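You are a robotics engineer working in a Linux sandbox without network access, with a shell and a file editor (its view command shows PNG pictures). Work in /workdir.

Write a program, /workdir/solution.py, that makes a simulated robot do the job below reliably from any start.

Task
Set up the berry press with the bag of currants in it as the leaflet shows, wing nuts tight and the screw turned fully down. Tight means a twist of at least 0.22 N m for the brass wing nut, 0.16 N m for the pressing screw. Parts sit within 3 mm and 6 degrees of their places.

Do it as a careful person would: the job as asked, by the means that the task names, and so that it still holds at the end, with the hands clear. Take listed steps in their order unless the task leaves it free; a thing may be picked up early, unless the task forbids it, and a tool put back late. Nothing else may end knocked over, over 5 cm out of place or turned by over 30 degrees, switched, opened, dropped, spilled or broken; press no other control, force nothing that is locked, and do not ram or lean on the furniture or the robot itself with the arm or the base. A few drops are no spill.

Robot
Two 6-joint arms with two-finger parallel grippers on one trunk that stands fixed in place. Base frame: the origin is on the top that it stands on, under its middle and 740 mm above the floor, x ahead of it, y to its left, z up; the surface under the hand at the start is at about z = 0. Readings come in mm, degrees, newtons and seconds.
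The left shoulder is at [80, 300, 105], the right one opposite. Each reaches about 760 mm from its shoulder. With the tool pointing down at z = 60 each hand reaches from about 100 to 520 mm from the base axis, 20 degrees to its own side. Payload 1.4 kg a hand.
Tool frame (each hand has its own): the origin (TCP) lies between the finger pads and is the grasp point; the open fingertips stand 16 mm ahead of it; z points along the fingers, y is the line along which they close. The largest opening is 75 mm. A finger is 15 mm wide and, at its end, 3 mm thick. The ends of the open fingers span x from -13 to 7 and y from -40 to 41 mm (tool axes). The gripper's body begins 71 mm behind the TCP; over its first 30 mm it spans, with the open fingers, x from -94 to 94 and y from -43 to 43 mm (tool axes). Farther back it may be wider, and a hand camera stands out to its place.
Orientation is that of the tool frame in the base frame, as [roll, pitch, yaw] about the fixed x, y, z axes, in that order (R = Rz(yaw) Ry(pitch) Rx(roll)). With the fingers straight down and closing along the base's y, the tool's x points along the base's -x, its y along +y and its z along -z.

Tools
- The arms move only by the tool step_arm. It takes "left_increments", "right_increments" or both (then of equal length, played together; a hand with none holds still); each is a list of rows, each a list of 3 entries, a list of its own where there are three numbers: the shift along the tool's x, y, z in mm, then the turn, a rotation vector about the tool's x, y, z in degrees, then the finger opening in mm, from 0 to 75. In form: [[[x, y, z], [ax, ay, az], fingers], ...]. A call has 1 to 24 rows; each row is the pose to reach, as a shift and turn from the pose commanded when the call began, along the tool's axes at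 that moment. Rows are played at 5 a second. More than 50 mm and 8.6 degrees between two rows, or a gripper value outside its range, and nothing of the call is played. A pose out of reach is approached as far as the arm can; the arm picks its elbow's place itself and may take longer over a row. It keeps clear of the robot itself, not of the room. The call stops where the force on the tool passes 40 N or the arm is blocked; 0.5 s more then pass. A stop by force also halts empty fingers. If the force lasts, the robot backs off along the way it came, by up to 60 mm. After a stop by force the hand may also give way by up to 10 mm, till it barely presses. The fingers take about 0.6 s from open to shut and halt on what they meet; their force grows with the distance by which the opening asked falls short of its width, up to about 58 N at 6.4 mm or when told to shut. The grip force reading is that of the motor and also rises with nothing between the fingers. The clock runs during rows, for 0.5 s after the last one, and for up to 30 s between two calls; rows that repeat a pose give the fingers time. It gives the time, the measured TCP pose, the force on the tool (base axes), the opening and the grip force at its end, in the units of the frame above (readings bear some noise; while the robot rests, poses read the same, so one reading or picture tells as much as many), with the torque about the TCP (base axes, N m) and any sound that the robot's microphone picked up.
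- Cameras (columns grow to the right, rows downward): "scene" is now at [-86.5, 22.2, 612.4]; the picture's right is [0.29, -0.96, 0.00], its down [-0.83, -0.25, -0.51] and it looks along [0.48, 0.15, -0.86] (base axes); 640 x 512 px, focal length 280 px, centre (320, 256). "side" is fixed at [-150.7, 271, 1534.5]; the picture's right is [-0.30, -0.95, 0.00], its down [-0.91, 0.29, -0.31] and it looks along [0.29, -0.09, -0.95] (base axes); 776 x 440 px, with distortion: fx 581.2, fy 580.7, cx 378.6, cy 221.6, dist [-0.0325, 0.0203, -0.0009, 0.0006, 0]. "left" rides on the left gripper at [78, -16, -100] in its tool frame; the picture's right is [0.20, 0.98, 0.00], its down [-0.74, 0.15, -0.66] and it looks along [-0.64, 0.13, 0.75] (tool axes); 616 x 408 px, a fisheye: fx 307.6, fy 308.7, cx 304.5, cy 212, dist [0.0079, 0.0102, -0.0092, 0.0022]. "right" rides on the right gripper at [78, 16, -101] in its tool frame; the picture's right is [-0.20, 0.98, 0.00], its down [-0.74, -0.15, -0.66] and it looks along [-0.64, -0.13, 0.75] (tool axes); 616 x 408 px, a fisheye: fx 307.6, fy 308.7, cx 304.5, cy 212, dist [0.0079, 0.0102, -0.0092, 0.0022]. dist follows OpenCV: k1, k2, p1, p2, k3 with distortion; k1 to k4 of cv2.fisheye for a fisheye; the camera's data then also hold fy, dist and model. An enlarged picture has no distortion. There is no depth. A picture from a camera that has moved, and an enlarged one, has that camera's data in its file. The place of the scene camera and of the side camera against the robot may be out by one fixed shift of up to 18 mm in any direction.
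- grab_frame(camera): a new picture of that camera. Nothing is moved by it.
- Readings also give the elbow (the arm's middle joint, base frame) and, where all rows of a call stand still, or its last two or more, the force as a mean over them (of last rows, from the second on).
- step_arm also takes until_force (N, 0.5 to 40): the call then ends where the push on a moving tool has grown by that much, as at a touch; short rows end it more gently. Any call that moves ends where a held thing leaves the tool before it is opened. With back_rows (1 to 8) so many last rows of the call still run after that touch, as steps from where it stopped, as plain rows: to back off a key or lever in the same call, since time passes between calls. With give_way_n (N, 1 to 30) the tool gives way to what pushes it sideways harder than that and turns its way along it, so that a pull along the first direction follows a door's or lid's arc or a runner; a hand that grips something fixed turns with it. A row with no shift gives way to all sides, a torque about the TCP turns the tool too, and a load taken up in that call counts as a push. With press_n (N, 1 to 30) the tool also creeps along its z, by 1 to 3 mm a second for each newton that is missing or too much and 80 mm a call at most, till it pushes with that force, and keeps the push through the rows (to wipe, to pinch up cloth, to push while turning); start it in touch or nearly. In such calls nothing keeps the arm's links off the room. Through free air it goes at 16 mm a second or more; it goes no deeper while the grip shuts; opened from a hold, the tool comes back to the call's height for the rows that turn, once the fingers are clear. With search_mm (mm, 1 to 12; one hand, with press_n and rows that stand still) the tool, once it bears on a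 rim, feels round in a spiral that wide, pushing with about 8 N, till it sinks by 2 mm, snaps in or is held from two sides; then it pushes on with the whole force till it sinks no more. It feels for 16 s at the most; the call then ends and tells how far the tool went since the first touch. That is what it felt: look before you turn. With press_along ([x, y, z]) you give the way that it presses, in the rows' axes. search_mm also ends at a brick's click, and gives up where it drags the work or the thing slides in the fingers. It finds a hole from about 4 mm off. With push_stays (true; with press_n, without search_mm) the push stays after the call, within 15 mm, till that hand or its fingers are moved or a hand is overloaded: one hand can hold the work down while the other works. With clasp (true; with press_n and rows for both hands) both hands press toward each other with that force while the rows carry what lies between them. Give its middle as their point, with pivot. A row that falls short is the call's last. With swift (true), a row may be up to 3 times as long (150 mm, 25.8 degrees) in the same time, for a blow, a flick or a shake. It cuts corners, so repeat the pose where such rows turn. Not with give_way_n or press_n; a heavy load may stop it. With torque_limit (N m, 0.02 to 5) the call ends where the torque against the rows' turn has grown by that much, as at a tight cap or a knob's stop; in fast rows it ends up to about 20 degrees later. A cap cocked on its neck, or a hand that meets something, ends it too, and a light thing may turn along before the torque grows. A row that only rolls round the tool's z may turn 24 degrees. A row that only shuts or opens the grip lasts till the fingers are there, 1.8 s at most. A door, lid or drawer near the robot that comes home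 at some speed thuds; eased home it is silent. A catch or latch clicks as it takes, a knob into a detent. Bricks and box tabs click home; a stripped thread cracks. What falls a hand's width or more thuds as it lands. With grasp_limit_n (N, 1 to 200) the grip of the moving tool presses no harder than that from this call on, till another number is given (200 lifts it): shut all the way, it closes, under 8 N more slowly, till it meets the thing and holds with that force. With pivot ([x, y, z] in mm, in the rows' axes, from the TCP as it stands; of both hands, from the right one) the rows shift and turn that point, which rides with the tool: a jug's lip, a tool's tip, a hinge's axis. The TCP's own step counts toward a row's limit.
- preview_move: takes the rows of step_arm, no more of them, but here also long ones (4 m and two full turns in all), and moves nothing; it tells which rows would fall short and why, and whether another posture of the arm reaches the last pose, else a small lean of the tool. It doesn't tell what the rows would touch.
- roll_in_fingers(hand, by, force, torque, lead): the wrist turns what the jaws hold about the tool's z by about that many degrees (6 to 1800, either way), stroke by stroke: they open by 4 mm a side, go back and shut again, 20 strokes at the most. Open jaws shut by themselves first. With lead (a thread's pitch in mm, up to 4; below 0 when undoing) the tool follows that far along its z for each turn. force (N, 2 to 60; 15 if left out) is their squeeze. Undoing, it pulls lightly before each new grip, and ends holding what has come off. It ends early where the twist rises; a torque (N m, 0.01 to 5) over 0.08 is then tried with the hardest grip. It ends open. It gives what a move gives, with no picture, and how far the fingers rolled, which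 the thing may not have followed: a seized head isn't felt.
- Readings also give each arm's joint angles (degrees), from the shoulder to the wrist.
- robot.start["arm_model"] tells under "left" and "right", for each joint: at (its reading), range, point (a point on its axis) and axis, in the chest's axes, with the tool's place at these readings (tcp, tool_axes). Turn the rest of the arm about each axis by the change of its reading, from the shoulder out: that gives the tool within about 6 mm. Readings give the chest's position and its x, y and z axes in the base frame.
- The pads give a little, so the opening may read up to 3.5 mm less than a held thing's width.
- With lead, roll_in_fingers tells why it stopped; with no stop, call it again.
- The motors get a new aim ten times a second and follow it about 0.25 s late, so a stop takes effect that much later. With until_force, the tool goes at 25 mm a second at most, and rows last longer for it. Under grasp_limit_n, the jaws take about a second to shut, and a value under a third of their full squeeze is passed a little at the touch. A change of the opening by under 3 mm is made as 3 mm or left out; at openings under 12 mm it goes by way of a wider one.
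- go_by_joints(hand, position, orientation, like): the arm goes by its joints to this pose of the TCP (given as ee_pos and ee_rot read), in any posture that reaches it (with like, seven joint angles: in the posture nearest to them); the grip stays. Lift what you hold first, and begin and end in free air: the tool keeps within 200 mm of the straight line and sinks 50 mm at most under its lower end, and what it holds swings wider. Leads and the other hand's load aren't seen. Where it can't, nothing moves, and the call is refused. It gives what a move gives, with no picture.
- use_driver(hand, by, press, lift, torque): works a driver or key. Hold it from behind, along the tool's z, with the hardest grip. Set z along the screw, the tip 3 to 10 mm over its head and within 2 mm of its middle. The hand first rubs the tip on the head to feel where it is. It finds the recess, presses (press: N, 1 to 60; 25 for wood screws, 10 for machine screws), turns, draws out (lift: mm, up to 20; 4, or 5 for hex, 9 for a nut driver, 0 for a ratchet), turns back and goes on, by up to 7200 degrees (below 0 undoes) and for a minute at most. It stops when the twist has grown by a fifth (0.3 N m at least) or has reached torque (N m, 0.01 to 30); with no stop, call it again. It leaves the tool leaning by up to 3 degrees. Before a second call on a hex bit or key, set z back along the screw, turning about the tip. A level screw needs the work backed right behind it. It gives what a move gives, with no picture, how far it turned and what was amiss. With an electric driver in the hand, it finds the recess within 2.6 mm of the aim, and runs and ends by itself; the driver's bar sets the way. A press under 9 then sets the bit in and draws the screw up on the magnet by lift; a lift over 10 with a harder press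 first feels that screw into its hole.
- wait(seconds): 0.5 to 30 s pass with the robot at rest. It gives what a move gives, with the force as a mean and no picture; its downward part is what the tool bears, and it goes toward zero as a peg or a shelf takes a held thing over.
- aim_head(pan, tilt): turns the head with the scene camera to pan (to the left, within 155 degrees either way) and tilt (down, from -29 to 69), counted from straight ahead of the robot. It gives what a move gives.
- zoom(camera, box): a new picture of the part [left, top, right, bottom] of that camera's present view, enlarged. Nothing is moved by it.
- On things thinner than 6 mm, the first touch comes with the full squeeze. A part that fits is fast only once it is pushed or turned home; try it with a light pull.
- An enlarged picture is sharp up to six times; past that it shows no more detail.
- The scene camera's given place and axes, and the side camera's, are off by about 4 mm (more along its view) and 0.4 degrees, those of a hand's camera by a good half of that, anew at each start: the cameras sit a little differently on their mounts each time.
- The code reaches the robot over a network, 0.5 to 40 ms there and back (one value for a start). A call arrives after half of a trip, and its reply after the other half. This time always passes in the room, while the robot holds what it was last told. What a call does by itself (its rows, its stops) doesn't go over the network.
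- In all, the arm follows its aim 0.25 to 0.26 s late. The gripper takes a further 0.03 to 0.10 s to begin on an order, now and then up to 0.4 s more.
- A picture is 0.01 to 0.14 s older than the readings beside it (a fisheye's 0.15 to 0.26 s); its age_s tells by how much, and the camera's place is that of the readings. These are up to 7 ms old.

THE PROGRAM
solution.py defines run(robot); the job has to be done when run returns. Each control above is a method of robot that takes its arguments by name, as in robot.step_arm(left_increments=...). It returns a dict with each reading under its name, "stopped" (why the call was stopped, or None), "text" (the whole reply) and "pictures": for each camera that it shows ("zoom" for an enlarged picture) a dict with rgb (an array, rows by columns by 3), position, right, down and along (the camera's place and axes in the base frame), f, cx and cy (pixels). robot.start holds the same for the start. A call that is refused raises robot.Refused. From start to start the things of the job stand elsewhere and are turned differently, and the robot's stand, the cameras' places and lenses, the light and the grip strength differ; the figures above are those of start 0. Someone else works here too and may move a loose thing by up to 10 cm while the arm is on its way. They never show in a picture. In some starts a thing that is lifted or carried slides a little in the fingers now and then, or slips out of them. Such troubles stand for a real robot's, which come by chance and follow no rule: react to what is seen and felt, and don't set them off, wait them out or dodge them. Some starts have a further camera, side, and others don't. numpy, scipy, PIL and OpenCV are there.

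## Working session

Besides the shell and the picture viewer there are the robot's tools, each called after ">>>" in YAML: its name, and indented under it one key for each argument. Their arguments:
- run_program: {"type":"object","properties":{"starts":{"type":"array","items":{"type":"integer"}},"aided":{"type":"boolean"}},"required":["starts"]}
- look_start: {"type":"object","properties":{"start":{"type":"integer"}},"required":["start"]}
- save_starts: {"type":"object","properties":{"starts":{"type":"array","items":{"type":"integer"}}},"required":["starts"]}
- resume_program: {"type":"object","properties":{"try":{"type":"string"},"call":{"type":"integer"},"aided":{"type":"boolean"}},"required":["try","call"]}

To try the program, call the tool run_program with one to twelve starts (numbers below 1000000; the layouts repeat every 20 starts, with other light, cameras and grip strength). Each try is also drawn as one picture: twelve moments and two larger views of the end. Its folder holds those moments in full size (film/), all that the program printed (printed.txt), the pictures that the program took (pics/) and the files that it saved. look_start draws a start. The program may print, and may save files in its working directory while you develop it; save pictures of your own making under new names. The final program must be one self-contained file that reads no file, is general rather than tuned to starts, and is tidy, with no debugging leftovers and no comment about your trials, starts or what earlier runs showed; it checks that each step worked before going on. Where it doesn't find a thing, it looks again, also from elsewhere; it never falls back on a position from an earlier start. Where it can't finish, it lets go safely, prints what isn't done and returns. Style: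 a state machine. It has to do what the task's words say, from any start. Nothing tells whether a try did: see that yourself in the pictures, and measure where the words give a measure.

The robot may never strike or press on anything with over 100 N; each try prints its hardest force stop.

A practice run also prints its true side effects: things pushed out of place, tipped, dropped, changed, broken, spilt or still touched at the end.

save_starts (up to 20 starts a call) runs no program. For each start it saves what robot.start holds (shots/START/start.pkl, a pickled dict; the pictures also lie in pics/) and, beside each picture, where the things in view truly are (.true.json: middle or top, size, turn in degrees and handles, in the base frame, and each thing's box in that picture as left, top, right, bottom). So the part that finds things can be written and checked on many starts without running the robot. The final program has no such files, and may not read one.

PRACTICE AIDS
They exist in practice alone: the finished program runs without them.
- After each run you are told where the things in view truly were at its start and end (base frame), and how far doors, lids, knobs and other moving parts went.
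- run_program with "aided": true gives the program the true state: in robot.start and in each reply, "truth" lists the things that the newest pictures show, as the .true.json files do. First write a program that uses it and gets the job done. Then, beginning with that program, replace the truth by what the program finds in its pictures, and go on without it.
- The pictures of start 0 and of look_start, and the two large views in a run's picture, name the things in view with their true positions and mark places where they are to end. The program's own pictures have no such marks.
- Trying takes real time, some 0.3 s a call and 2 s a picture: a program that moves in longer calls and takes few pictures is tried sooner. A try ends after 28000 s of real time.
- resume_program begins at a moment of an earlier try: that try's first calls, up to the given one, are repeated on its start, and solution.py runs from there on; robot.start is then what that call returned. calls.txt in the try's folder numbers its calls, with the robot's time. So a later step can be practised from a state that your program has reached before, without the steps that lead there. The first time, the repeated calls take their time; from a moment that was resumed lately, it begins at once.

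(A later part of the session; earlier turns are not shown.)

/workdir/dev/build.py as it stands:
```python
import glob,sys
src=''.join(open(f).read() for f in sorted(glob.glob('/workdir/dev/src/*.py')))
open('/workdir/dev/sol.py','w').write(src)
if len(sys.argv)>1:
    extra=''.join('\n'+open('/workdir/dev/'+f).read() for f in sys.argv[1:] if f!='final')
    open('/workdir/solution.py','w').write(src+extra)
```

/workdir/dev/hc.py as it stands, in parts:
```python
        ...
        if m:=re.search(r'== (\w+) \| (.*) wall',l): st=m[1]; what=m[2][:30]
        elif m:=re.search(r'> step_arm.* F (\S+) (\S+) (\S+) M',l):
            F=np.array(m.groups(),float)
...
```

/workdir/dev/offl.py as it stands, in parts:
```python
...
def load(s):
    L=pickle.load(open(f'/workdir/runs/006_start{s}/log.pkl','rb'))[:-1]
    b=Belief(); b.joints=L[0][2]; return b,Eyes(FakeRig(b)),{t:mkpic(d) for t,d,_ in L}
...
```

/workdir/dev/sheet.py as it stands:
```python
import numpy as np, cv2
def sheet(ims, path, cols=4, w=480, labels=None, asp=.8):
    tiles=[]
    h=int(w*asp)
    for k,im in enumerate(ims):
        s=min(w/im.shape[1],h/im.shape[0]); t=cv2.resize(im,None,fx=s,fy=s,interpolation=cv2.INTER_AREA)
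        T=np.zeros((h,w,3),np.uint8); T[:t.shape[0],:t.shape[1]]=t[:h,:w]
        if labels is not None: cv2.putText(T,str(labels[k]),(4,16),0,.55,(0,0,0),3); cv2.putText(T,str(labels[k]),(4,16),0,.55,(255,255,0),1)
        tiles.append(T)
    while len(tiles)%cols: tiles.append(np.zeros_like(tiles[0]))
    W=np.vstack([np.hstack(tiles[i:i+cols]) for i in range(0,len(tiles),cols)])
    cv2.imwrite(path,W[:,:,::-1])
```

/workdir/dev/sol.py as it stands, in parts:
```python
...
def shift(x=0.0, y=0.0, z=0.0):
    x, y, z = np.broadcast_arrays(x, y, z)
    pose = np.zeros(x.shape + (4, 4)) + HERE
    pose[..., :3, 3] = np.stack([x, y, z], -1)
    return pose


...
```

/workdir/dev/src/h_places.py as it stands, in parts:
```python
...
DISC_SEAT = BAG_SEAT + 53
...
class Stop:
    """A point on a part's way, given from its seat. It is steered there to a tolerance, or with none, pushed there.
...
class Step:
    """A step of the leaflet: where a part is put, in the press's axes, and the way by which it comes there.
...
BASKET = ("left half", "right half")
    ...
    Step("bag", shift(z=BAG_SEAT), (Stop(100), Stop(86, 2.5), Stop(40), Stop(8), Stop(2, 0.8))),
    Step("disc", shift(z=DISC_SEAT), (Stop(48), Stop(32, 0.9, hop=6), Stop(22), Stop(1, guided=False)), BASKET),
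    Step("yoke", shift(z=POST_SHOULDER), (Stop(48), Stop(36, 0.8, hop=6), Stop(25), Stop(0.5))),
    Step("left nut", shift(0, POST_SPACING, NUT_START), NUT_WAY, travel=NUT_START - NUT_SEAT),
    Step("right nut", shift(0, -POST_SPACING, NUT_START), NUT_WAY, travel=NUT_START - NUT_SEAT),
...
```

```bash
cd /workdir/dev && cp final_v16.py ../solution.py; grep -c "disc does not go" ../runs/0[456]*/printed.txt | grep -v ":0"; echo; cat ../runs/0[56]*/printed.txt | grep "does not go" | sed 's/:.*//' | sort | uniq -c; ls -d ../runs/0[56]* | wc -l; for r in 149 152; do n=$(grep -n "== fit | disc" ../runs/067_start$r/log.txt | head -1 | cut -d: -f1); sed -n "$((n-5)),$((n+32))p" ../runs/067_start$r/log.txt | sed 's/> step_arm />/; s/  */ /g; s/ | on [a-z]* [-0-9. ]*|/ |/' | grep -v "see . press" | cut -c1-150; done; grep -n "def disc_shape" -A12 src/b_shapes.py
```

```text
../runs/059_start137/printed.txt:1
../runs/066_start149/printed.txt:1
../runs/066_start152/printed.txt:1

      7 back pin
      3 disc
      1 front pin
      1 left nut
      3 right nut
      2 screw
      2 yoke
65
[364 410] >l 17r -14.0 194.2 -142.4 | -10.3 -2.1 -28.1 g0 @ 341.3 48.1 183.4 F -3.5 3.5 -8.8 M -0.03 -0.04 -0.06 gap 36.9 51.4 
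[365 410] see l half 1 OK q0.68 v0.34 inn -0.3 0.3 0.9 -0.2 0.2 0.3 | press 1.1 1.0 35.6 -0.2 -0.1 90.6
[365 410] see l half 2 OK q0.78 v0.11 inn 1.1 -0.0 -0.6 -0.3 -0.2 -0.2 | press 0.9 1.3 35.7 0.0 -0.1 -90.4
[365 410] see l disc OK q0.64 v0.81 inn 0.4 -0.6 -0.3 0.0 0.1 -1.3 | press -0.1 2.4 147.5 0.2 -0.3 -44.6
[365 410] == fit | disc disc wall 514
[366 411] >l 5r 4.5 1.3 15.6 | 0.3 0.2 0.1 g0 @ 340.9 47.9 166.9 F 2.9 -3.6 -2.8 M 0.00 -0.02 0.02 gap 36.9 52.9 
[367 411] see l half 1 OK q0.70 v0.46 inn 0.1 0.2 0.8 -0.1 0.0 0.0 | press 1.1 1.1 35.7 -0.2 -0.1 90.6
[367 411] see l half 2 OK q0.78 v0.10 inn 0.6 -0.0 -0.3 -0.1 -0.0 -0.1 | press 0.9 1.1 35.7 0.0 -0.1 -90.4
[367 411] see l disc OK q0.65 v0.80 inn -0.6 0.2 0.2 0.1 0.0 -0.9 | press -1.3 2.2 130.7 0.1 0.8 -44.8
[368 413] >l 5r -1.6 0.6 0.3 | -0.1 -0.7 0.1 g0 @ 341.8 47.0 166.2 F 3.6 -3.0 -2.6 M 0.02 0.03 0.02 gap 36.9 52.3 
[369 413] see l half 1 OK q0.71 v0.43 inn -0.2 0.2 0.5 -0.2 -0.1 -0.0 | press 1.0 1.0 35.7 -0.2 -0.1 90.6
[369 413] see l half 2 OK q0.77 v0.11 inn 0.6 -0.3 -0.3 -0.2 -0.1 -0.2 | press 0.8 0.8 35.7 0.0 -0.1 -90.5
[369 413] see l disc OK q0.64 v0.80 inn 0.1 -0.0 0.1 0.0 0.1 -0.6 | press 0.2 1.3 130.0 -0.2 0.1 -45.0
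[370 415] >l 3r 2.6 0.4 9.0 | -0.2 -0.0 0.1 g0 until_force=14 @ 341.8 46.1 157.2 F 4.6 -2.5 -3.3 M -0.03 0.04 0.00 gap 36.9 52.0 
[371 415] see l half 1 OK q0.73 v0.48 inn 0.0 0.2 0.6 -0.1 -0.1 -0.0 | press 0.9 1.0 35.7 -0.2 -0.1 90.6
[371 415] see l half 2 OK q0.80 v0.17 inn -0.1 -0.2 0.1 -0.2 -0.3 0.1 | press 0.7 0.9 35.7 0.0 -0.1 -90.4
[371 415] see l disc OK q0.64 v0.73 inn -0.4 0.2 -0.1 -0.1 -0.1 -0.7 | press 0.5 0.9 120.5 -0.3 0.0 -44.7
[372 417] >l 6r 6.6 -0.4 19.6 | 0.0 0.1 0.3 g0 until_force=14 @ 339.8 44.5 137.9 F 0.9 -0.8 -3.4 M -0.02 0.09 -0.02 gap 36.9 51.4 
[373 417] see l half 1 OK q0.70 v0.61 inn 0.1 0.1 0.2 0.0 -0.1 -0.1 | press 0.9 1.1 35.7 -0.2 -0.1 90.5
[373 417] see l half 2 OK q0.71 v0.21 inn -0.8 -0.1 0.4 -0.1 0.1 0.4 | press 0.6 1.4 35.8 0.0 -0.1 -90.1
[373 417] see l disc OK q0.51 v0.43 inn 0.2 0.3 -0.1 0.1 0.2 1.9 | press -0.8 0.5 101.8 0.1 0.2 -44.9
[373 417] == release | disc disc wall 524
[374 418] >l 2r 0.3 -1.2 -1.5 | -0.0 0.0 0.1 g0 @ 339.6 44.4 137.9 F 4.1 -2.5 -4.6 M 0.00 0.07 0.01 gap 36.9 51.7 
[375 419] >l 1r 0.0 0.0 0.0 | 0.0 0.0 0.0 g53 @ 340.6 43.2 140.1 F 1.9 -1.4 0.0 M 0.07 0.02 0.00 gap 52.8 0.1 
[376 420] >l 5r -9.7 -2.7 -40.7 | -0.2 -0.7 0.2 g53 @ 338.8 45.5 183.7 F 2.5 -0.9 0.7 M 0.02 0.00 -0.01 gap 52.8 0.0 
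[376 420] == check | disc disc wall 528
[377 420] see l half 1 OK q0.69 v0.42 inn 0.3 0.2 0.3 0.1 -0.2 0.0 | press 0.9 1.2 35.8 -0.2 -0.1 90.4
[377 420] see l half 2 OK q0.70 v0.31 inn -0.1 -0.2 0.5 -0.1 -0.2 -0.1 | press 0.7 1.4 35.8 0.0 -0.1 -90.1
[377 420] see l pin 1 OK q0.58 v0.53 inn 0.2 2.0 -0.7 3.1 0.0 1.9 | press -70.5 1.2 51.7 0.1 -0.4 15.4
[377 420] see l pin 1 OK q0.58 v0.53 inn 0.2 2.0 -0.7 3.1 0.0 1.9 | press -70.5 1.2 51.7 0.1 -0.4 15.4
[377 420] see l pin 2 NO | press 72.5 1.3 52.9 -0.1 -0.3 -75.0
[377 420] see l pin 2 NO | press 72.5 1.3 52.9 -0.1 -0.3 -75.0
[302 355] >l 19r 66.8 228.0 -164.6 | -11.9 -1.7 -27.5 g0 @ 343.8 56.1 177.7 F -4.7 3.4 -8.7 M -0.03 -0.01 0.01 gap 37.2 56.2 
[303 355] see l half 1 OK q0.63 v0.41 inn -0.2 -0.4 0.1 -0.5 0.2 -0.0 | press 0.5 0.1 35.7 0.1 -0.1 90.1
[303 355] see l half 2 OK q0.71 v0.07 inn 1.5 0.5 -1.9 -0.6 -0.5 0.5 | press 0.4 -0.8 35.7 -0.1 -0.1 -90.8
[303 355] see l disc OK q0.59 v0.81 inn 0.2 0.1 -0.5 0.0 0.0 -0.1 | press -5.1 -0.2 146.2 -1.3 0.5 -45.6
[303 355] == fit | disc disc wall 441
[304 357] >l 5r 3.0 3.1 15.5 | -1.1 0.0 0.2 g0 @ 347.7 56.8 162.7 F 0.6 -0.1 -3.3 M 0.01 0.10 0.03 gap 37.2 56.4 
[305 357] see l half 1 OK q0.65 v0.41 inn -0.3 0.0 0.4 -0.4 0.2 -0.1 | press 0.4 0.0 35.7 0.1 -0.1 90.0
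[305 357] see l half 2 OK q0.72 v0.10 inn 0.2 0.2 -0.2 0.0 -0.3 0.5 | press 0.3 -0.7 35.7 -0.1 -0.1 -90.5
[305 357] see l disc OK q0.55 v0.79 inn 0.5 -0.1 0.0 -0.1 0.0 -1.8 | press -0.4 1.4 130.1 0.1 0.7 -44.9
[306 359] >l 5r -1.4 -0.7 -0.2 | -0.1 -0.6 0.3 g0 @ 347.9 55.3 161.4 F 4.1 -2.7 -2.7 M 0.00 0.08 0.00 gap 37.2 56.2 
[307 359] see l half 1 OK q0.64 v0.42 inn -0.5 0.4 0.6 -0.4 0.2 -0.1 | press 0.2 -0.2 35.7 0.1 -0.1 90.0
[307 359] see l half 2 OK q0.66 v0.11 inn -0.2 -0.4 0.3 0.0 -0.2 0.5 | press 0.1 -0.6 35.7 -0.1 -0.1 -90.2
[307 359] see l disc OK q0.57 v0.81 inn -0.6 -0.1 -0.1 0.0 0.0 -0.7 | press 0.5 0.8 128.1 0.3 0.3 -45.0
[308 361] >l 5r -1.2 -1.1 -2.0 | 0.1 -0.4 0.0 g0 @ 346.1 54.5 162.8 F 3.1 -2.8 -3.1 M 0.04 0.04 0.01 gap 37.2 55.8 
[309 361] see l half 1 OK q0.66 v0.42 inn -0.1 -0.1 0.2 -0.3 0.1 0.0 | press 0.2 -0.1 35.7 0.1 -0.1 90.0
[309 361] see l half 2 OK q0.74 v0.08 inn 0.1 0.1 -0.3 -0.0 -0.1 0.2 | press 0.1 -0.5 35.7 -0.1 -0.1 -90.1
[309 361] see l disc OK q0.57 v0.80 inn 0.3 -0.0 0.1 0.0 0.1 -0.6 | press -0.9 0.0 129.7 0.1 -0.0 -45.3
[310 363] >l 5r -1.1 0.4 -0.5 | -0.0 -0.0 -0.2 g0 @ 346.6 54.4 164.8 F 3.5 -1.3 -2.7 M 0.08 0.08 -0.01 gap 37.2 56.4 
[311 363] see l half 1 OK q0.65 v0.41 inn 0.3 -0.0 -0.1 -0.3 0.1 0.1 | press 0.2 0.0 35.7 0.1 -0.1 90.0
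[311 363] see l half 2 OK q0.70 v0.08 inn 0.4 0.1 -0.8 -0.1 -0.1 -0.0 | press 0.1 -0.4 35.7 -0.1 -0.1 -90.1
[311 363] see l disc OK q0.60 v0.79 inn -0.1 0.0 0.0 0.1 -0.2 -1.6 | press -0.2 -0.6 132.3 -0.0 -0.3 -45.5
[312 364] >l 4r 4.5 0.4 10.3 | -0.1 0.3 -0.4 g0 until_force=14 @ 348.2 55.2 153.8 F 0.9 -1.8 -3.7 M 0.02 0.08 -0.07 gap 37.2 56.4 
[313 364] see l half 1 OK q0.67 v0.49 inn 0.0 -0.5 0.3 -0.2 0.2 0.1 | press 0.4 -0.0 35.8 0.1 -0.1 90.1
[313 364] see l half 2 OK q0.72 v0.12 inn -0.2 0.0 0.3 -0.2 -0.0 0.0 | press 0.2 -0.4 35.7 -0.1 -0.1 -90.1
[313 364] see l disc OK q0.64 v0.67 inn 0.3 -0.1 -0.5 -0.5 0.2 0.4 | press 0.1 -0.5 120.5 -0.1 0.3 -46.7
[314 366] >l 6r 8.2 1.4 18.5 | -1.0 -0.2 -1.5 g0 until_force=14 @ 349.2 54.9 131.9 F -1.7 2.6 -6.7 M -0.03 0.01 -0.05 gap 37.2 56.1 
[315 366] see l half 1 OK q0.66 v0.63 inn -0.1 0.1 0.4 -0.2 0.1 0.1 | press 0.4 -0.1 35.8 0.0 -0.1 90.1
[315 366] see l half 2 OK q0.62 v0.20 inn -0.8 -0.1 0.4 -0.0 0.1 0.2 | press 0.2 -0.1 35.7 -0.1 -0.1 -89.9
[315 366] see l disc OK q0.44 v0.40 inn -1.1 -0.2 0.6 -0.2 -0.0 -3.7 | press 1.4 0.2 98.4 -0.2 0.2 -45.1
[315 366] == release | disc disc wall 457
[316 368] >l 2r -0.8 0.6 1.7 | 0.2 0.1 0.1 g0 @ 349.8 55.5 132.1 F -2.5 1.5 -4.5 M 0.00 -0.02 0.00 gap 37.2 55.8 
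```

```bash
cd /workdir/dev && cat sp.py; python3 - <<'E'
import glob,json
for r in ('066_start152','066_start149'):
    out=[]
    for f in sorted(glob.glob(f'/workdir/runs/{r}/pics/*_left.json')+glob.glob(f'/workdir/runs/{r}/pics/*_right.json')):
        d=json.load(open(f)); n=int(f.split('/')[-1][:3])
        if 125<n<205: out.append(f"{n}{f.split('_')[-1][0]}({d['position'][0]:.0f},{d['position'][1]:.0f},{d['position'][2]:.0f})")
    print(r,' '.join(out))
E
```

```text
import sys,glob,cv2
from sheet import sheet
run=sys.argv[1]; ns=sys.argv[2].split(','); cols=int(sys.argv[3]); w=int(sys.argv[4])
fs=[sorted(glob.glob(f'/workdir/runs/{run}/pics/{int(n):03d}_*.png'))[0] for n in ns]
sheet([cv2.imread(f)[:,:,::-1] for f in fs],'/workdir/m.png',cols,w,[f.split('/')[-1] for f in fs],asp=408/616)
066_start152 126r(307,-83,257) 128r(307,-87,242) 130r(308,-88,243) 132r(308,-87,212) 134r(307,-86,184) 136r(306,-85,183) 139r(306,-67,183) 141r(296,-60,182) 143r(293,-58,182) 145r(292,-58,182) 147r(291,-58,182) 149r(290,-58,182) 151r(290,-58,181) 153r(290,-57,182) 156r(291,-57,181) 158r(291,-57,181) 161r(280,-58,216) 167l(282,172,234) 170l(287,173,215) 172l(291,169,195) 174l(292,169,196) 176l(290,169,196) 178l(290,169,196) 180l(277,151,198) 182l(276,150,198) 186l(270,156,235) 188l(208,74,248) 190l(211,70,220) 192l(214,68,201) 194l(214,68,200) 196l(214,61,200) 198l(216,60,201) 200l(215,60,201) 204l(211,65,239)
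066_start149 126l(235,61,216) 129l(228,60,256) 136r(151,45,182) 138r(150,50,161) 140r(148,57,144) 143r(148,57,166) 146r(314,-87,254) 148r(312,-91,240) 150r(312,-92,242) 152r(312,-93,211) 154r(312,-91,183) 156r(312,-91,180) 159r(311,-91,180) 161r(311,-91,180) 163r(311,-72,180) 165r(311,-71,180) 167r(310,-71,179) 169r(309,-70,180) 173r(304,-78,216) 175r(165,-255,181) 177r(169,-262,158) 179r(173,-266,140) 183r(172,-264,183) 185r(163,7,274) 187r(164,8,256) 189r(163,9,256) 192r(165,9,256) 194r(164,7,246) 196r(164,8,236) 198r(162,8,220) 200r(162,9,212) 203r(158,8,195)
```

```bash
cd /workdir/dev && python3 - <<'E'
import glob,json
for r,a,b in (('066_start152',290,365),('066_start149',290,365)):
    out=[]
    for f in sorted(glob.glob(f'/workdir/runs/{r}/pics/*_left.json')+glob.glob(f'/workdir/runs/{r}/pics/*_right.json')):
        d=json.load(open(f)); n=int(f.split('/')[-1][:3])
        if a<n<b: out.append(f"{n}{f.split('_')[-1][0]}({d['position'][0]:.0f},{d['position'][1]:.0f},{d['position'][2]:.0f})")
    print(r,' '.join(out))
E
```

```text
066_start152 291l(284,148,256) 295r(128,-212,157) 298r(134,-219,138) 300r(138,-223,122) 303r(138,-221,166) 305r(315,-24,260) 307r(313,-23,244) 309r(312,-23,244) 311r(314,-21,237) 313r(313,-20,228) 316r(313,-20,210) 318r(312,-20,200) 320r(312,-20,190) 322r(314,-21,182) 325r(307,-28,219) 328r(239,-64,302) 334l(159,43,242) 336l(160,40,225) 338l(162,37,206) 340l(162,38,206) 342l(163,37,205) 344l(163,38,206) 346l(163,38,206) 348l(163,39,205) 350l(164,39,206) 352l(163,39,206) 355l(162,40,206) 357l(162,40,207) 360l(153,41,247) 363l(202,132,288)
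066_start149 291l(363,176,192) 294l(362,176,178) 296l(362,176,166) 298l(362,176,154) 300l(365,176,148) 302l(364,176,146) 304l(365,176,145) 306l(365,176,144) 308l(365,177,144) 311l(358,194,181) 315l(209,151,289) 317l(256,287,175) 319l(266,284,155) 321l(269,284,137) 324l(268,284,160) 326l(244,117,286) 328l(250,117,268) 331l(249,116,225) 333l(247,114,191) 335l(255,121,187) 337l(256,122,187) 339l(255,125,185) 342l(254,130,223) 344l(116,57,146) 346l(116,52,127) 348l(114,48,109) 350l(114,49,106) 353l(115,51,128) 356l(253,109,253) 358l(256,107,236) 360l(256,105,224) 362l(255,104,206) 364l(255,105,205)
```

```bash
cd /workdir/dev && python3 - <<'E'
import glob,json
for r,a,b in (('066_start152',362,450),('066_start149',355,400)):
    out=[]
    for f in sorted(glob.glob(f'/workdir/runs/{r}/pics/*_left.json')+glob.glob(f'/workdir/runs/{r}/pics/*_right.json')):
        d=json.load(open(f)); n=int(f.split('/')[-1][:3])
        if a<n<b: out.append(f"{n}{f.split('_')[-1][0]}({d['position'][0]:.0f},{d['position'][1]:.0f},{d['position'][2]:.0f})")
    print(r,' '.join(out))
E
```

```text
066_start152 363l(202,132,288) 365l(371,240,162) 367l(378,238,140) 369l(384,237,122) 372l(381,237,143) 375l(252,131,269) 377l(254,133,256) 379l(256,134,258) 381l(256,133,212) 383l(256,132,180) 385l(254,129,175) 387l(253,128,171) 389l(253,126,174) 391l(250,126,172) 394l(247,130,210) 396l(115,-10,135) 398l(116,-17,116) 400l(117,-21,99) 403l(117,-21,96) 406l(117,-18,117) 408l(255,126,238) 410l(258,123,223) 412l(257,121,220) 414l(256,120,222) 416l(255,120,213) 418l(255,120,191) 420l(255,120,188) 422l(255,120,187) 424l(253,128,236) 425l(253,128,236) 429l(256,126,236) 431l(256,125,220) 433l(256,125,220) 435l(256,126,210) 437l(258,126,187) 440l(255,129,225) 446r(448,-399,110) 448r(448,-390,89)
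066_start149 356l(253,109,253) 358l(256,107,236) 360l(256,105,224) 362l(255,104,206) 364l(255,105,205) 366l(256,107,204) 368l(255,110,251) 371l(262,108,255) 373l(259,111,237) 375l(257,107,237) 378l(257,107,226) 380l(258,109,206) 383l(257,111,245) 388r(351,-431,104) 391r(352,-428,84) 393r(356,-420,64) 395r(355,-421,63) 397r(356,-422,65)
```

```bash
cd /workdir/dev && python3 sp.py 066_start152 394,414,416,418,420,422,424,435,437 3 500
```

```text
(no output)
```

View /workdir/m.png

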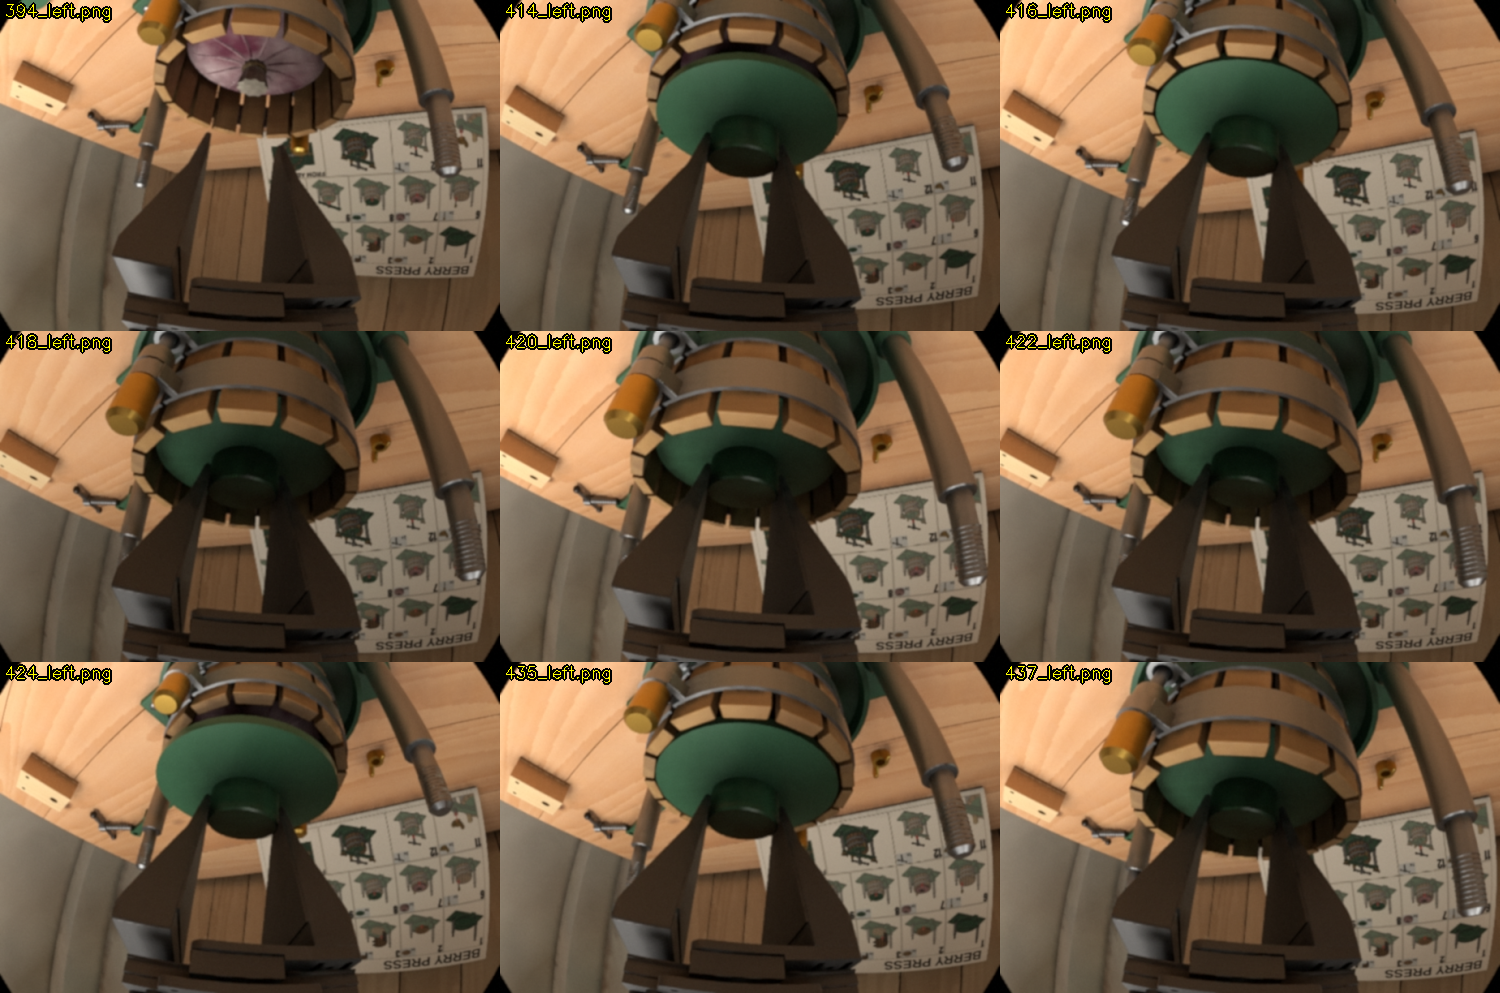

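```bash
cd /workdir/dev && python3 - <<'E'
p='src/h_places.py'; t=open(p).read()
old='''    Step("disc", shift(z=DISC_SEAT), (Stop(48), Stop(32, 0.9, hop=6), Stop(22), Stop(1, guided=False)), BASKET),
'''
new='''    Step("disc", shift(z=DISC_SEAT),
         (Stop(48), Stop(32, 0.9, hop=6), Stop(22), Stop(8, guided=False), Stop(3, 1, guided=False)), BASKET),
'''
assert old in t; open(p,'w').write(t.replace(old,new))
E
./cf && python3 build.py x_dev.py
```

```text
(no output)
```

>>> run_program:
  starts: [155,156,157,158,159,160]

```text
start 155: the program ran to its end; ended at 1087 s after 766 calls; force stops 0; side effects: none; picture: runs/068_start155/film.png
truly, at the start (base frame, mm): wooden drain grid middle [453.0, 297.0, 8.0], turned -113.0 degrees; stave basket half middle [134.0, -136.0, 45.0], turned 101.0 degrees; stave basket half middle [262.0, 251.0, 45.0], turned -27.0 degrees; brass-headed pin middle [153.0, -523.0, 47.0], turned -63.0 degrees; brass-headed pin middle [179.0, -573.0, 47.0], turned -63.0 degrees; tied bag of currants middle [448.0, 89.0, 37.0], turned -101.0 degrees; green pressing disc middle [276.0, -376.0, 14.0], turned 101.0 degrees; green yoke middle [460.0, -286.0, 9.0], turned 81.0 degrees; brass wing nut middle [545.0, -388.0, 11.0], turned -114.0 degrees; brass wing nut middle [502.0, -68.0, 11.0], turned 50.0 degrees; pressing screw middle [490.0, -479.0, 10.0], turned 9.0 degrees; must basin middle [690.0, 330.0, 43.0], turned -90.0 degrees; berry press leaflet middle [699.0, -176.0, 133.0], turned -88.0 degrees; pin holder middle [200.0, -531.0, 20.0], turned -63.0 degrees
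truly, at the end (base frame, mm): wooden drain grid middle [350.0, -150.0, 38.0], turned 91.0 degrees; stave basket half middle [350.0, -177.0, 81.0], turned 89.0 degrees; stave basket half middle [350.0, -124.0, 81.0], turned -91.0 degrees; brass-headed pin middle [421.0, -151.0, 94.0], turned 14.0 degrees; brass-headed pin middle [277.0, -150.0, 94.0], turned 27.0 degrees; tied bag of currants middle [348.0, -151.0, 83.0], turned -111.0 degrees; green pressing disc middle [351.0, -151.0, 112.0], turned 177.0 degrees; green yoke middle [350.0, -150.0, 153.0], turned 90.0 degrees; brass wing nut middle [350.0, -50.0, 169.0], turned -145.0 degrees; brass wing nut middle [350.0, -250.0, 169.0], turned -24.0 degrees; pressing screw middle [350.0, -150.0, 170.0], turned 60.0 degrees; pin holder middle [200.0, -531.0, 20.0], turned -63.0 degrees
The press is set up.
done 11 {} {'front pin': 1} sim 1087 wall 1162 calls 766 rss 511

start 156: the program ran to its end; ended at 1331 s after 1075 calls; force stops 0; side effects: none; picture: runs/068_start156/film.png
truly, at the start (base frame, mm): wooden drain grid middle [496.0, 114.0, 8.0], turned -16.0 degrees; stave basket half middle [170.0, 106.0, 45.0], turned -127.0 degrees; stave basket half middle [319.0, 269.0, 45.0], turned -61.0 degrees; brass-headed pin middle [270.0, -369.0, 47.0], turned -108.0 degrees; brass-headed pin middle [252.0, -422.0, 47.0], turned -108.0 degrees; tied bag of currants middle [514.0, -37.0, 37.0], turned 104.0 degrees; green pressing disc middle [185.0, -113.0, 14.0], turned 16.0 degrees; green yoke middle [495.0, -471.0, 9.0], turned -24.0 degrees; brass wing nut middle [520.0, -267.0, 11.0], turned 73.0 degrees; brass wing nut middle [165.0, -361.0, 11.0], turned -90.0 degrees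; pressing screw middle [270.0, -255.0, 10.0], turned 174.0 degrees; pin holder middle [297.0, -408.0, 20.0], turned -108.0 degrees; must basin middle [690.0, 430.0, 43.0], turned -90.0 degrees; berry press leaflet middle [704.0, -39.0, 133.0], turned -92.0 degrees
truly, at the end (base frame, mm): wooden drain grid middle [349.0, -49.0, 38.0], turned -96.0 degrees; stave basket half middle [350.0, -74.0, 81.0], turned 94.0 degrees; stave basket half middle [348.0, -21.0, 81.0], turned -84.0 degrees; brass-headed pin middle [115.0, 98.0, 6.0], turned -149.0 degrees; brass-headed pin middle [223.0, 298.0, 6.0], turned -177.0 degrees; tied bag of currants middle [514.0, -37.0, 37.0], turned 104.0 degrees; green pressing disc middle [185.0, -113.0, 14.0], turned 16.0 degrees; green yoke middle [495.0, -471.0, 9.0], turned -24.0 degrees; brass wing nut middle [520.0, -267.0, 11.0], turned 73.0 degrees; brass wing nut middle [165.0, -361.0, 11.0], turned -90.0 degrees; pressing screw middle [270.0, -255.0, 10.0], turned 174.0 degrees
right half: the half does not go into its place
left half: the half does not go into its place
left half: the half does not go into its place
right half: the half does not go into its place
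right half: the half does not go into its place
front pin: the left arm was stopped: stopped in row 13 (left hand): the held thing left the tool; the commanded pose is now the measured one
front pin: the pin has slipped out of the fingers
front pin: the pin has slipped out of the fingers
Not done: left half, front pin, back pin, bag, disc, yoke, left nut, right nut, screw
done 3 {'right half': 3, 'left half': 2, 'front pin': 3} {'left half': 2, 'right half': 2} sim 1331 wall 1426 calls 1075 rss 492

start 157: the program ran to its end; ended at 1224 s after 901 calls; force stops 0; side effects: none; picture: runs/068_start157/film.png
truly, at the start (base frame, mm): wooden drain grid middle [453.0, 608.0, 8.0], turned -165.0 degrees; stave basket half middle [257.0, 413.0, 45.0], turned -101.0 degrees; stave basket half middle [177.0, 573.0, 45.0], turned 31.0 degrees; brass-headed pin middle [281.0, -122.0, 47.0], turned -88.0 degrees; brass-headed pin middle [283.0, -178.0, 47.0], turned -88.0 degrees; tied bag of currants middle [513.0, 381.0, 37.0], turned -86.0 degrees; green pressing disc middle [144.0, 83.0, 14.0], turned 2.0 degrees; green yoke middle [478.0, 45.0, 9.0], turned -121.0 degrees; brass wing nut middle [324.0, -18.0, 11.0], turned 102.0 degrees; brass wing nut middle [335.0, -314.0, 11.0], turned -104.0 degrees; pressing screw middle [418.0, -190.0, 10.0], turned 106.0 degrees; pin holder middle [320.0, -149.0, 20.0], turned -88.0 degrees
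truly, at the end (base frame, mm): wooden drain grid middle [351.0, 200.0, 38.0], turned 90.0 degrees; stave basket half middle [351.0, 174.0, 81.0], turned 90.0 degrees; stave basket half middle [351.0, 226.0, 81.0], turned -90.0 degrees; brass-headed pin middle [280.0, 200.0, 94.0], turned -47.0 degrees; brass-headed pin middle [423.0, 200.0, 94.0], turned -27.0 degrees; tied bag of currants middle [351.0, 200.0, 83.0], turned -96.0 degrees; green pressing disc middle [351.0, 201.0, 112.0], turned 45.0 degrees; green yoke middle [350.0, 199.0, 153.0], turned -90.0 degrees; brass wing nut middle [350.0, 300.0, 169.0], turned 174.0 degrees; brass wing nut middle [350.0, 100.0, 169.0], turned -145.0 degrees; pressing screw middle [350.0, 199.0, 170.0], turned 125.0 degrees
right nut: the nut does not go into its place
The press is set up.
done 11 {'right nut': 1} {'left half': 2, 'right half': 1, 'back pin': 1} sim 1224 wall 1285 calls 901 rss 480

start 158: the program ran to its end; ended at 1154 s after 849 calls; force stops 0; side effects: none; picture: runs/068_start158/film.png
truly, at the start (base frame, mm): wooden drain grid middle [437.0, 581.0, 8.0], turned -64.0 degrees; stave basket half middle [261.0, 304.0, 45.0], turned 157.0 degrees; stave basket half middle [244.0, 563.0, 45.0], turned -158.0 degrees; brass-headed pin middle [270.0, -199.0, 47.0], turned -74.0 degrees; brass-headed pin middle [286.0, -253.0, 47.0], turned -74.0 degrees; tied bag of currants middle [453.0, 422.0, 37.0], turned -72.0 degrees; green pressing disc middle [134.0, 120.0, 14.0], turned 145.0 degrees; green yoke middle [526.0, -183.0, 9.0], turned 17.0 degrees; brass wing nut middle [89.0, -49.0, 11.0], turned -72.0 degrees; brass wing nut middle [474.0, 275.0, 11.0],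 turned -149.0 degrees; pressing screw middle [498.0, -47.0, 10.0], turned 104.0 degrees; pin holder middle [315.0, -216.0, 20.0], turned -74.0 degrees; berry press leaflet middle [706.0, 221.0, 133.0], turned -87.0 degrees
truly, at the end (base frame, mm): wooden drain grid middle [349.0, 151.0, 38.0], turned -97.0 degrees; stave basket half middle [350.0, 124.0, 81.0], turned 90.0 degrees; stave basket half middle [350.0, 176.0, 81.0], turned -90.0 degrees; brass-headed pin middle [278.0, 150.0, 94.0], turned -31.0 degrees; brass-headed pin middle [422.0, 150.0, 94.0], turned -15.0 degrees; tied bag of currants middle [349.0, 150.0, 83.0], turned -112.0 degrees; green pressing disc middle [350.0, 149.0, 112.0], turned 162.0 degrees; green yoke middle [350.0, 149.0, 153.0], turned 90.0 degrees; brass wing nut middle [350.0, 50.0, 169.0], turned -145.0 degrees; brass wing nut middle [350.0, 250.0, 169.0], turned -114.0 degrees; pressing screw middle [350.0, 149.0, 170.0], turned 132.0 degrees
Not done: grid
done 11 {} {'left half': 2, 'right half': 1, 'yoke': 1} sim 1154 wall 1225 calls 849 rss 485

start 159: the program ran to its end; ended at 1062 s after 757 calls; force stops 0; side effects: none; picture: runs/068_start159/film.png
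truly, at the start (base frame, mm): wooden drain grid middle [351.0, 345.0, 8.0], turned 18.0 degrees; stave basket half middle [325.0, 136.0, 45.0], turned 58.0 degrees; stave basket half middle [148.0, 74.0, 45.0], turned 178.0 degrees; brass-headed pin middle [309.0, -334.0, 47.0], turned -103.0 degrees; brass-headed pin middle [296.0, -389.0, 47.0], turned -103.0 degrees; tied bag of currants middle [501.0, 163.0, 37.0], turned -133.0 degrees; green pressing disc middle [151.0, -83.0, 14.0], turned 81.0 degrees; green yoke middle [441.0, -364.0, 9.0], turned -87.0 degrees; brass wing nut middle [555.0, -18.0, 11.0], turned 43.0 degrees; brass wing nut middle [223.0, -253.0, 11.0], turned -149.0 degrees; pressing screw middle [511.0, -159.0, 10.0], turned -36.0 degrees; pin holder middle [340.0, -370.0, 20.0], turned -103.0 degrees; must basin middle [690.0, 430.0, 43.0], turned -90.0 degrees; berry press leaflet middle [704.0, -66.0, 133.0], turned -90.0 degrees
truly, at the end (base frame, mm): wooden drain grid middle [350.0, -51.0, 38.0], turned -89.0 degrees; stave basket half middle [351.0, -76.0, 81.0], turned 90.0 degrees; stave basket half middle [350.0, -24.0, 81.0], turned -89.0 degrees; brass-headed pin middle [422.0, -49.0, 94.0], turned -90.0 degrees; brass-headed pin middle [278.0, -51.0, 94.0], turned -47.0 degrees; tied bag of currants middle [350.0, -51.0, 83.0], turned -164.0 degrees; green pressing disc middle [351.0, -51.0, 112.0], turned 107.0 degrees; green yoke middle [349.0, -50.0, 153.0], turned -90.0 degrees; brass wing nut middle [350.0, 50.0, 169.0], turned 52.0 degrees; brass wing nut middle [350.0, -150.0, 169.0], turned -70.0 degrees; pressing screw middle [349.0, -50.0, 170.0], turned 75.0 degrees
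The press is set up.
done 11 {} {'disc': 1} sim 1062 wall 1121 calls 757 rss 491

start 160: the program ran to its end; ended at 1153 s after 826 calls; force stops 0; side effects: none; picture: runs/068_start160/film.png
truly, at the start (base frame, mm): wooden drain grid middle [413.0, 452.0, 8.0], turned -98.0 degrees; stave basket half middle [258.0, 351.0, 45.0], turned 93.0 degrees; stave basket half middle [253.0, 495.0, 45.0], turned 85.0 degrees; brass-headed pin middle [248.0, -223.0, 47.0], turned -80.0 degrees; brass-headed pin middle [258.0, -279.0, 47.0], turned -80.0 degrees; tied bag of currants middle [484.0, 250.0, 37.0], turned 4.0 degrees; green pressing disc middle [298.0, -83.0, 14.0], turned 94.0 degrees; green yoke middle [535.0, -211.0, 9.0], turned -88.0 degrees; brass wing nut middle [68.0, -123.0, 11.0], turned 105.0 degrees; brass wing nut middle [414.0, -279.0, 11.0], turned 6.0 degrees; pressing screw middle [510.0, -7.0, 10.0], turned -31.0 degrees; pin holder middle [291.0, -245.0, 20.0], turned -80.0 degrees; berry press leaflet middle [703.0, 104.0, 133.0], turned -90.0 degrees
truly, at the end (base frame, mm): wooden drain grid middle [350.0, 151.0, 38.0], turned 90.0 degrees; stave basket half middle [351.0, 125.0, 81.0], turned 91.0 degrees; stave basket half middle [350.0, 177.0, 81.0], turned -90.0 degrees; brass-headed pin middle [278.0, 150.0, 94.0], turned -45.0 degrees; brass-headed pin middle [423.0, 152.0, 94.0], turned 1.0 degrees; tied bag of currants middle [350.0, 150.0, 83.0], turned 2.0 degrees; green pressing disc middle [350.0, 150.0, 112.0], turned 125.0 degrees; green yoke middle [350.0, 150.0, 153.0], turned -89.0 degrees; brass wing nut middle [350.0, 250.0, 169.0], turned -112.0 degrees; brass wing nut middle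 [350.0, 50.0, 169.0], turned 20.0 degrees; pressing screw middle [350.0, 150.0, 170.0], turned 100.0 degrees
disc: the left arm was stopped: stopped in row 4 (left hand): the held thing left the tool; the commanded pose is now the measured one
The press is set up.
done 11 {'disc': 1} {'right half': 1, 'front pin': 1, 'yoke': 1} sim 1153 wall 1198 calls 826 rss 483
```

```bash
cd /workdir/dev && grep -E "see . grid|== (approach|check|fit|release)|see . half" ../runs/068_start158/log.txt | awk '{n=substr($1,2)+0} n<260' | sed 's/  */ /g; s/ | on [a-z]* [-0-9. ]*|/ |/; s/ wall [0-9]*//; s/inn [-0-9. ]*|/|/' | cut -c1-100 | awk '!(/see . half/ && c++%2)' | head -120
```

```text
[55 86] == approach | grid grid left lean 8 w27.7 cost 4.1 final True
[58 93] see l grid OK q0.66 v0.88 | at 437.9 578.4 0.0
[60 94] see l grid OK q0.62 v0.79 | at 438.5 578.2 0.0
[62 96] see l grid OK q0.59 v0.75 | at 438.6 578.3 0.0
[65 99] see l grid OK q0.59 v0.73 | at 439.5 577.7 22.1
[67 104] see l grid OK q0.68 v0.72 | press 0.8 -1.4 67.8 -1.3 0.7 179.7
[67 104] == fit | grid grid
[69 107] see l grid OK q0.74 v0.73 | press -0.1 0.9 41.0 -0.3 1.2 -179.6
[71 108] see l grid OK q0.73 v0.73 | press 0.2 0.2 39.4 -0.3 0.5 -179.8
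[73 110] see l grid OK q0.77 v0.66 | press -0.1 0.1 30.2 0.0 0.2 -179.8
[73 110] == release | grid grid
[75 112] == check | grid grid
[76 112] see l grid OK q0.79 v0.80 | press 0.0 0.1 29.7 0.2 -0.4 -179.6
[76 112] == approach | left half half 1 left lean 16 w6.4 cost 5.1 final False
[78 123] see l half 1 OK q0.73 v0.90 | at 220.5 551.6 0.0
[82 127] see l half 1 OK q0.70 v0.80 | at 220.7 551.2 0.0
[87 132] see l half 1 OK q0.73 v0.78 | at 259.6 477.8 25.6
[89 133] == release | left half half 1
[93 137] see l half 1 OK q0.72 v0.91 | at 258.9 475.5 0.6
[93 137] == approach | left half half 1 left lean 24 w6.4 cost 1.6 final True
[97 144] see l half 1 OK q0.68 v0.77 | at 259.7 475.3 0.2
[101 147] see l half 1 OK q0.67 v0.74 | at 259.9 474.9 0.3
[106 156] see l grid OK q0.75 v0.18 | press 0.2 -0.0 29.7 0.0 -0.3 -179.6
[106 156] see l half 1 OK q0.70 v0.74 | press -2.2 7.7 68.7 0.4 0.1 89.8
[106 156] == fit | left half half 1
[108 158] see l grid OK q0.82 v0.24 | press 0.4 -0.3 29.4 -0.1 -0.2 -179.5
[110 159] see l grid OK q0.81 v0.22 | press 0.6 -0.4 29.3 -0.3 0.0 -179.5
[110 159] see l half 1 OK q0.66 v0.73 | press -0.3 3.1 49.2 0.3 0.2 90.2
[112 161] see l grid OK q0.83 v0.29 | press 0.6 -0.4 29.3 -0.3 0.2 -179.6
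[114 162] see l grid OK q0.83 v0.30 | press 0.8 -0.5 29.3 -0.3 0.3 -179.6
[114 162] see l half 1 OK q0.66 v0.70 | press -0.5 0.1 36.2 0.2 0.2 90.1
[116 163] see l grid OK q0.83 v0.28 | press 0.8 -0.6 29.2 -0.3 0.4 -179.6
[116 163] == release | left half half 1
[118 166] == check | left half half 1
[119 166] see l half 1 OK q0.69 v0.67 | press 1.1 0.1 36.1 0.2 -0.2 90.4
[119 166] == approach | right half half 2 left lean 24 w6.4 cost 1.5 final True
[123 170] see l half 2 OK q0.66 v0.84 | at 236.1 314.0 0.0
[128 175] see l half 2 OK q0.68 v0.77 | at 235.7 313.3 24.0
[130 180] see l half 2 OK q0.61 v0.78 | press -4.6 -11.7 109.5 -0.5 0.8 -89.7
[130 180] == fit | right half half 2
[132 182] see l half 2 OK q0.63 v0.77 | press 1.5 -19.0 97.6 -0.1 0.3 -90.3
[134 184] see l half 2 OK q0.64 v0.77 | press 0.9 -19.7 66.3 0.0 0.2 -90.0
[136 186] see l half 2 OK q0.60 v0.77 | press 0.8 -19.8 38.8 0.0 0.4 -89.8
[138 188] see l half 2 OK q0.62 v0.77 | press 1.0 -19.5 36.6 -0.1 -0.2 -89.6
[140 189] see l half 2 OK q0.61 v0.75 | press 0.8 -19.4 36.5 -0.2 -0.3 -89.4
[142 190] see l half 2 OK q0.63 v0.77 | press 0.9 -19.4 36.4 -0.4 -0.3 -89.4
[144 192] see l half 2 OK q0.64 v0.76 | press 1.0 -19.2 36.3 -0.6 -0.3 -89.3
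[146 193] see l half 2 OK q0.64 v0.77 | press 0.9 -19.3 36.4 -0.3 -0.3 -89.3
[148 194] see l half 2 OK q0.65 v0.77 | press 0.9 -19.3 36.5 -0.2 -0.3 -89.3
[150 195] see l half 2 OK q0.65 v0.77 | press 0.9 -19.3 36.1 -0.2 0.1 -89.3
[152 196] see l half 2 OK q0.64 v0.76 | press 1.3 -19.4 36.1 -0.3 0.0 -89.5
[154 198] see l half 2 OK q0.64 v0.72 | press 4.4 -11.6 36.1 -1.4 -1.2 -90.2
[156 200] see l half 2 OK q0.61 v0.71 | press 2.9 -8.3 36.3 -1.2 -1.1 -90.0
[158 201] see l half 2 OK q0.60 v0.60 | press 1.7 0.8 36.4 0.1 0.0 -89.8
[158 201] == release | right half half 2
[160 204] == check | right half half 2
[161 204] see l half 2 OK q0.68 v0.70 | press 0.7 1.9 36.8 0.1 -0.1 -93.2
[161 204] == approach | left half half 1 left lean 16 w6.4 cost 1.5 final True
[165 208] see l half 1 OK q0.70 v0.68 | press -0.9 5.9 35.6 0.0 -0.2 87.2
[169 211] see l half 1 OK q0.68 v0.73 | press -1.0 5.8 35.6 -0.0 -0.2 87.1
[171 213] see l grid OK q0.79 v0.33 | press 0.8 -0.0 29.1 0.3 -0.6 173.6
[171 213] == fit | left half half 1
[173 214] see l grid OK q0.80 v0.30 | press 0.9 0.0 29.0 0.3 -0.6 173.0
[173 214] see l half 1 OK q0.69 v0.66 | press 1.8 0.9 36.3 -0.2 -0.1 89.7
[175 215] see l grid OK q0.80 v0.30 | press 0.8 0.0 29.0 0.3 -0.7 172.9
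[177 216] see l grid OK q0.80 v0.28 | press 0.7 -0.0 28.9 0.3 -0.7 172.8
[177 216] see l half 1 OK q0.69 v0.67 | press 0.7 -0.2 36.7 0.1 -0.1 90.2
[177 216] == release | left half half 1
[179 219] == check | left half half 1
[180 219] see l half 1 OK q0.71 v0.56 | press 1.4 -0.1 36.2 -0.4 -0.4 90.6
[180 219] == approach | right half half 2 left lean 24 w6.4 cost 1.2 final True
[184 223] see l half 2 OK q0.60 v0.70 | press -1.8 1.4 36.8 0.0 0.0 -92.7
[188 226] see l half 1 OK q0.66 v0.91 | press 0.9 0.7 36.1 -0.1 -0.2 91.4
[188 226] == fit | right half half 2
[190 228] see l half 1 OK q0.65 v0.92 | press 1.1 1.1 36.0 -0.1 -0.2 91.6
[192 229] see l half 1 OK q0.63 v0.91 | press 1.3 1.3 36.0 -0.1 -0.1 91.9
[194 230] see l half 1 OK q0.66 v0.90 | press 1.6 1.4 36.0 -0.1 -0.0 92.5
[196 231] see l half 1 OK q0.64 v0.92 | press 1.7 1.7 36.1 -0.1 0.0 92.7
[196 231] == release | right half half 2
[198 234] == check | right half half 2
[199 234] see l half 1 OK q0.65 v0.81 | press 1.7 1.7 36.0 -0.1 -0.0 92.7
[199 234] == approach | left half half 1 left lean 16 w6.4 cost 1.4 final True
[201 236] see l half 1 OK q0.75 v0.62 | press 1.6 1.5 36.1 -0.1 -0.1 92.6
[205 239] see l half 1 OK q0.69 v0.75 | press 1.5 1.4 36.1 -0.1 -0.1 92.4
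[209 242] see l grid OK q0.74 v0.24 | press 0.4 -0.2 28.9 0.3 -0.7 173.0
[209 242] see l half 1 OK q0.70 v0.69 | press 1.4 1.1 36.4 -0.4 -0.0 92.3
[209 242] == fit | left half half 1
[211 243] see l grid OK q0.75 v0.24 | press 0.5 -0.3 28.8 0.2 -0.8 172.9
[213 244] see l grid OK q0.73 v0.23 | press 0.6 -0.4 28.7 0.1 -0.8 172.9
[213 244] see l half 1 OK q0.69 v0.67 | press 1.3 1.2 36.1 0.1 -0.6 89.7
[215 245] see l grid OK q0.74 v0.23 | press 0.7 -0.5 28.6 0.1 -0.8 172.8
[217 247] see l grid OK q0.76 v0.23 | press 0.7 -0.4 28.6 0.0 -0.8 172.8
[217 247] see l half 1 OK q0.71 v0.64 | press 0.2 -0.1 36.7 -0.1 -0.1 89.7
[217 247] == release | left half half 1
[219 249] == check | left half half 1
[220 249] see l half 1 OK q0.72 v0.57 | press 0.4 0.5 36.4 -0.3 -0.4 90.5
[220 249] == approach | front pin pin 2 left lean 32 w14.8 cost 1.7 final True
[231 264] see l half 2 OK q0.64 v0.61 | press 0.5 0.4 36.3 -0.0 -0.4 -90.5
[231 264] == fit | front pin pin 2
[233 266] see l half 2 OK q0.68 v0.60 | press 1.0 0.1 36.2 0.0 -0.3 -91.0
[235 268] see l half 2 OK q0.69 v0.60 | press 1.2 0.0 36.1 0.0 -0.3 -91.0
[237 270] see l half 2 OK q0.69 v0.58 | press 1.4 -0.1 36.0 0.0 -0.3 -91.2
[239 273] see l half 2 OK q0.66 v0.55 | press 1.5 -0.1 36.0 0.0 -0.3 -91.0
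[241 275] see l half 2 OK q0.65 v0.52 | press 1.5 -0.1 35.9 0.0 -0.3 -90.9
[243 278] see l half 2 OK q0.66 v0.48 | press 1.7 -0.3 35.8 0.0 -0.2 -90.8
[245 280] see l half 2 OK q0.65 v0.48 | press 1.8 -0.4 35.7 0.1 -0.2 -90.7
[247 281] see l half 2 OK q0.64 v0.47 | press 1.9 -0.5 35.6 0.1 -0.2 -90.7
[247 281] == release | front pin pin 2
[249 284] == check | front pin pin 2
[250 284] see l half 2 OK q0.71 v0.71 | press 2.0 -0.6 35.6 0.1 -0.2 -90.8
[253 288] see l half 2 OK q0.59 v0.75 | press 1.1 -0.2 35.6 0.0 -0.2 -90.3
[253 288] == approach | back pin pin 1 left lean 48 w14.8 cost 3.3 final True
```

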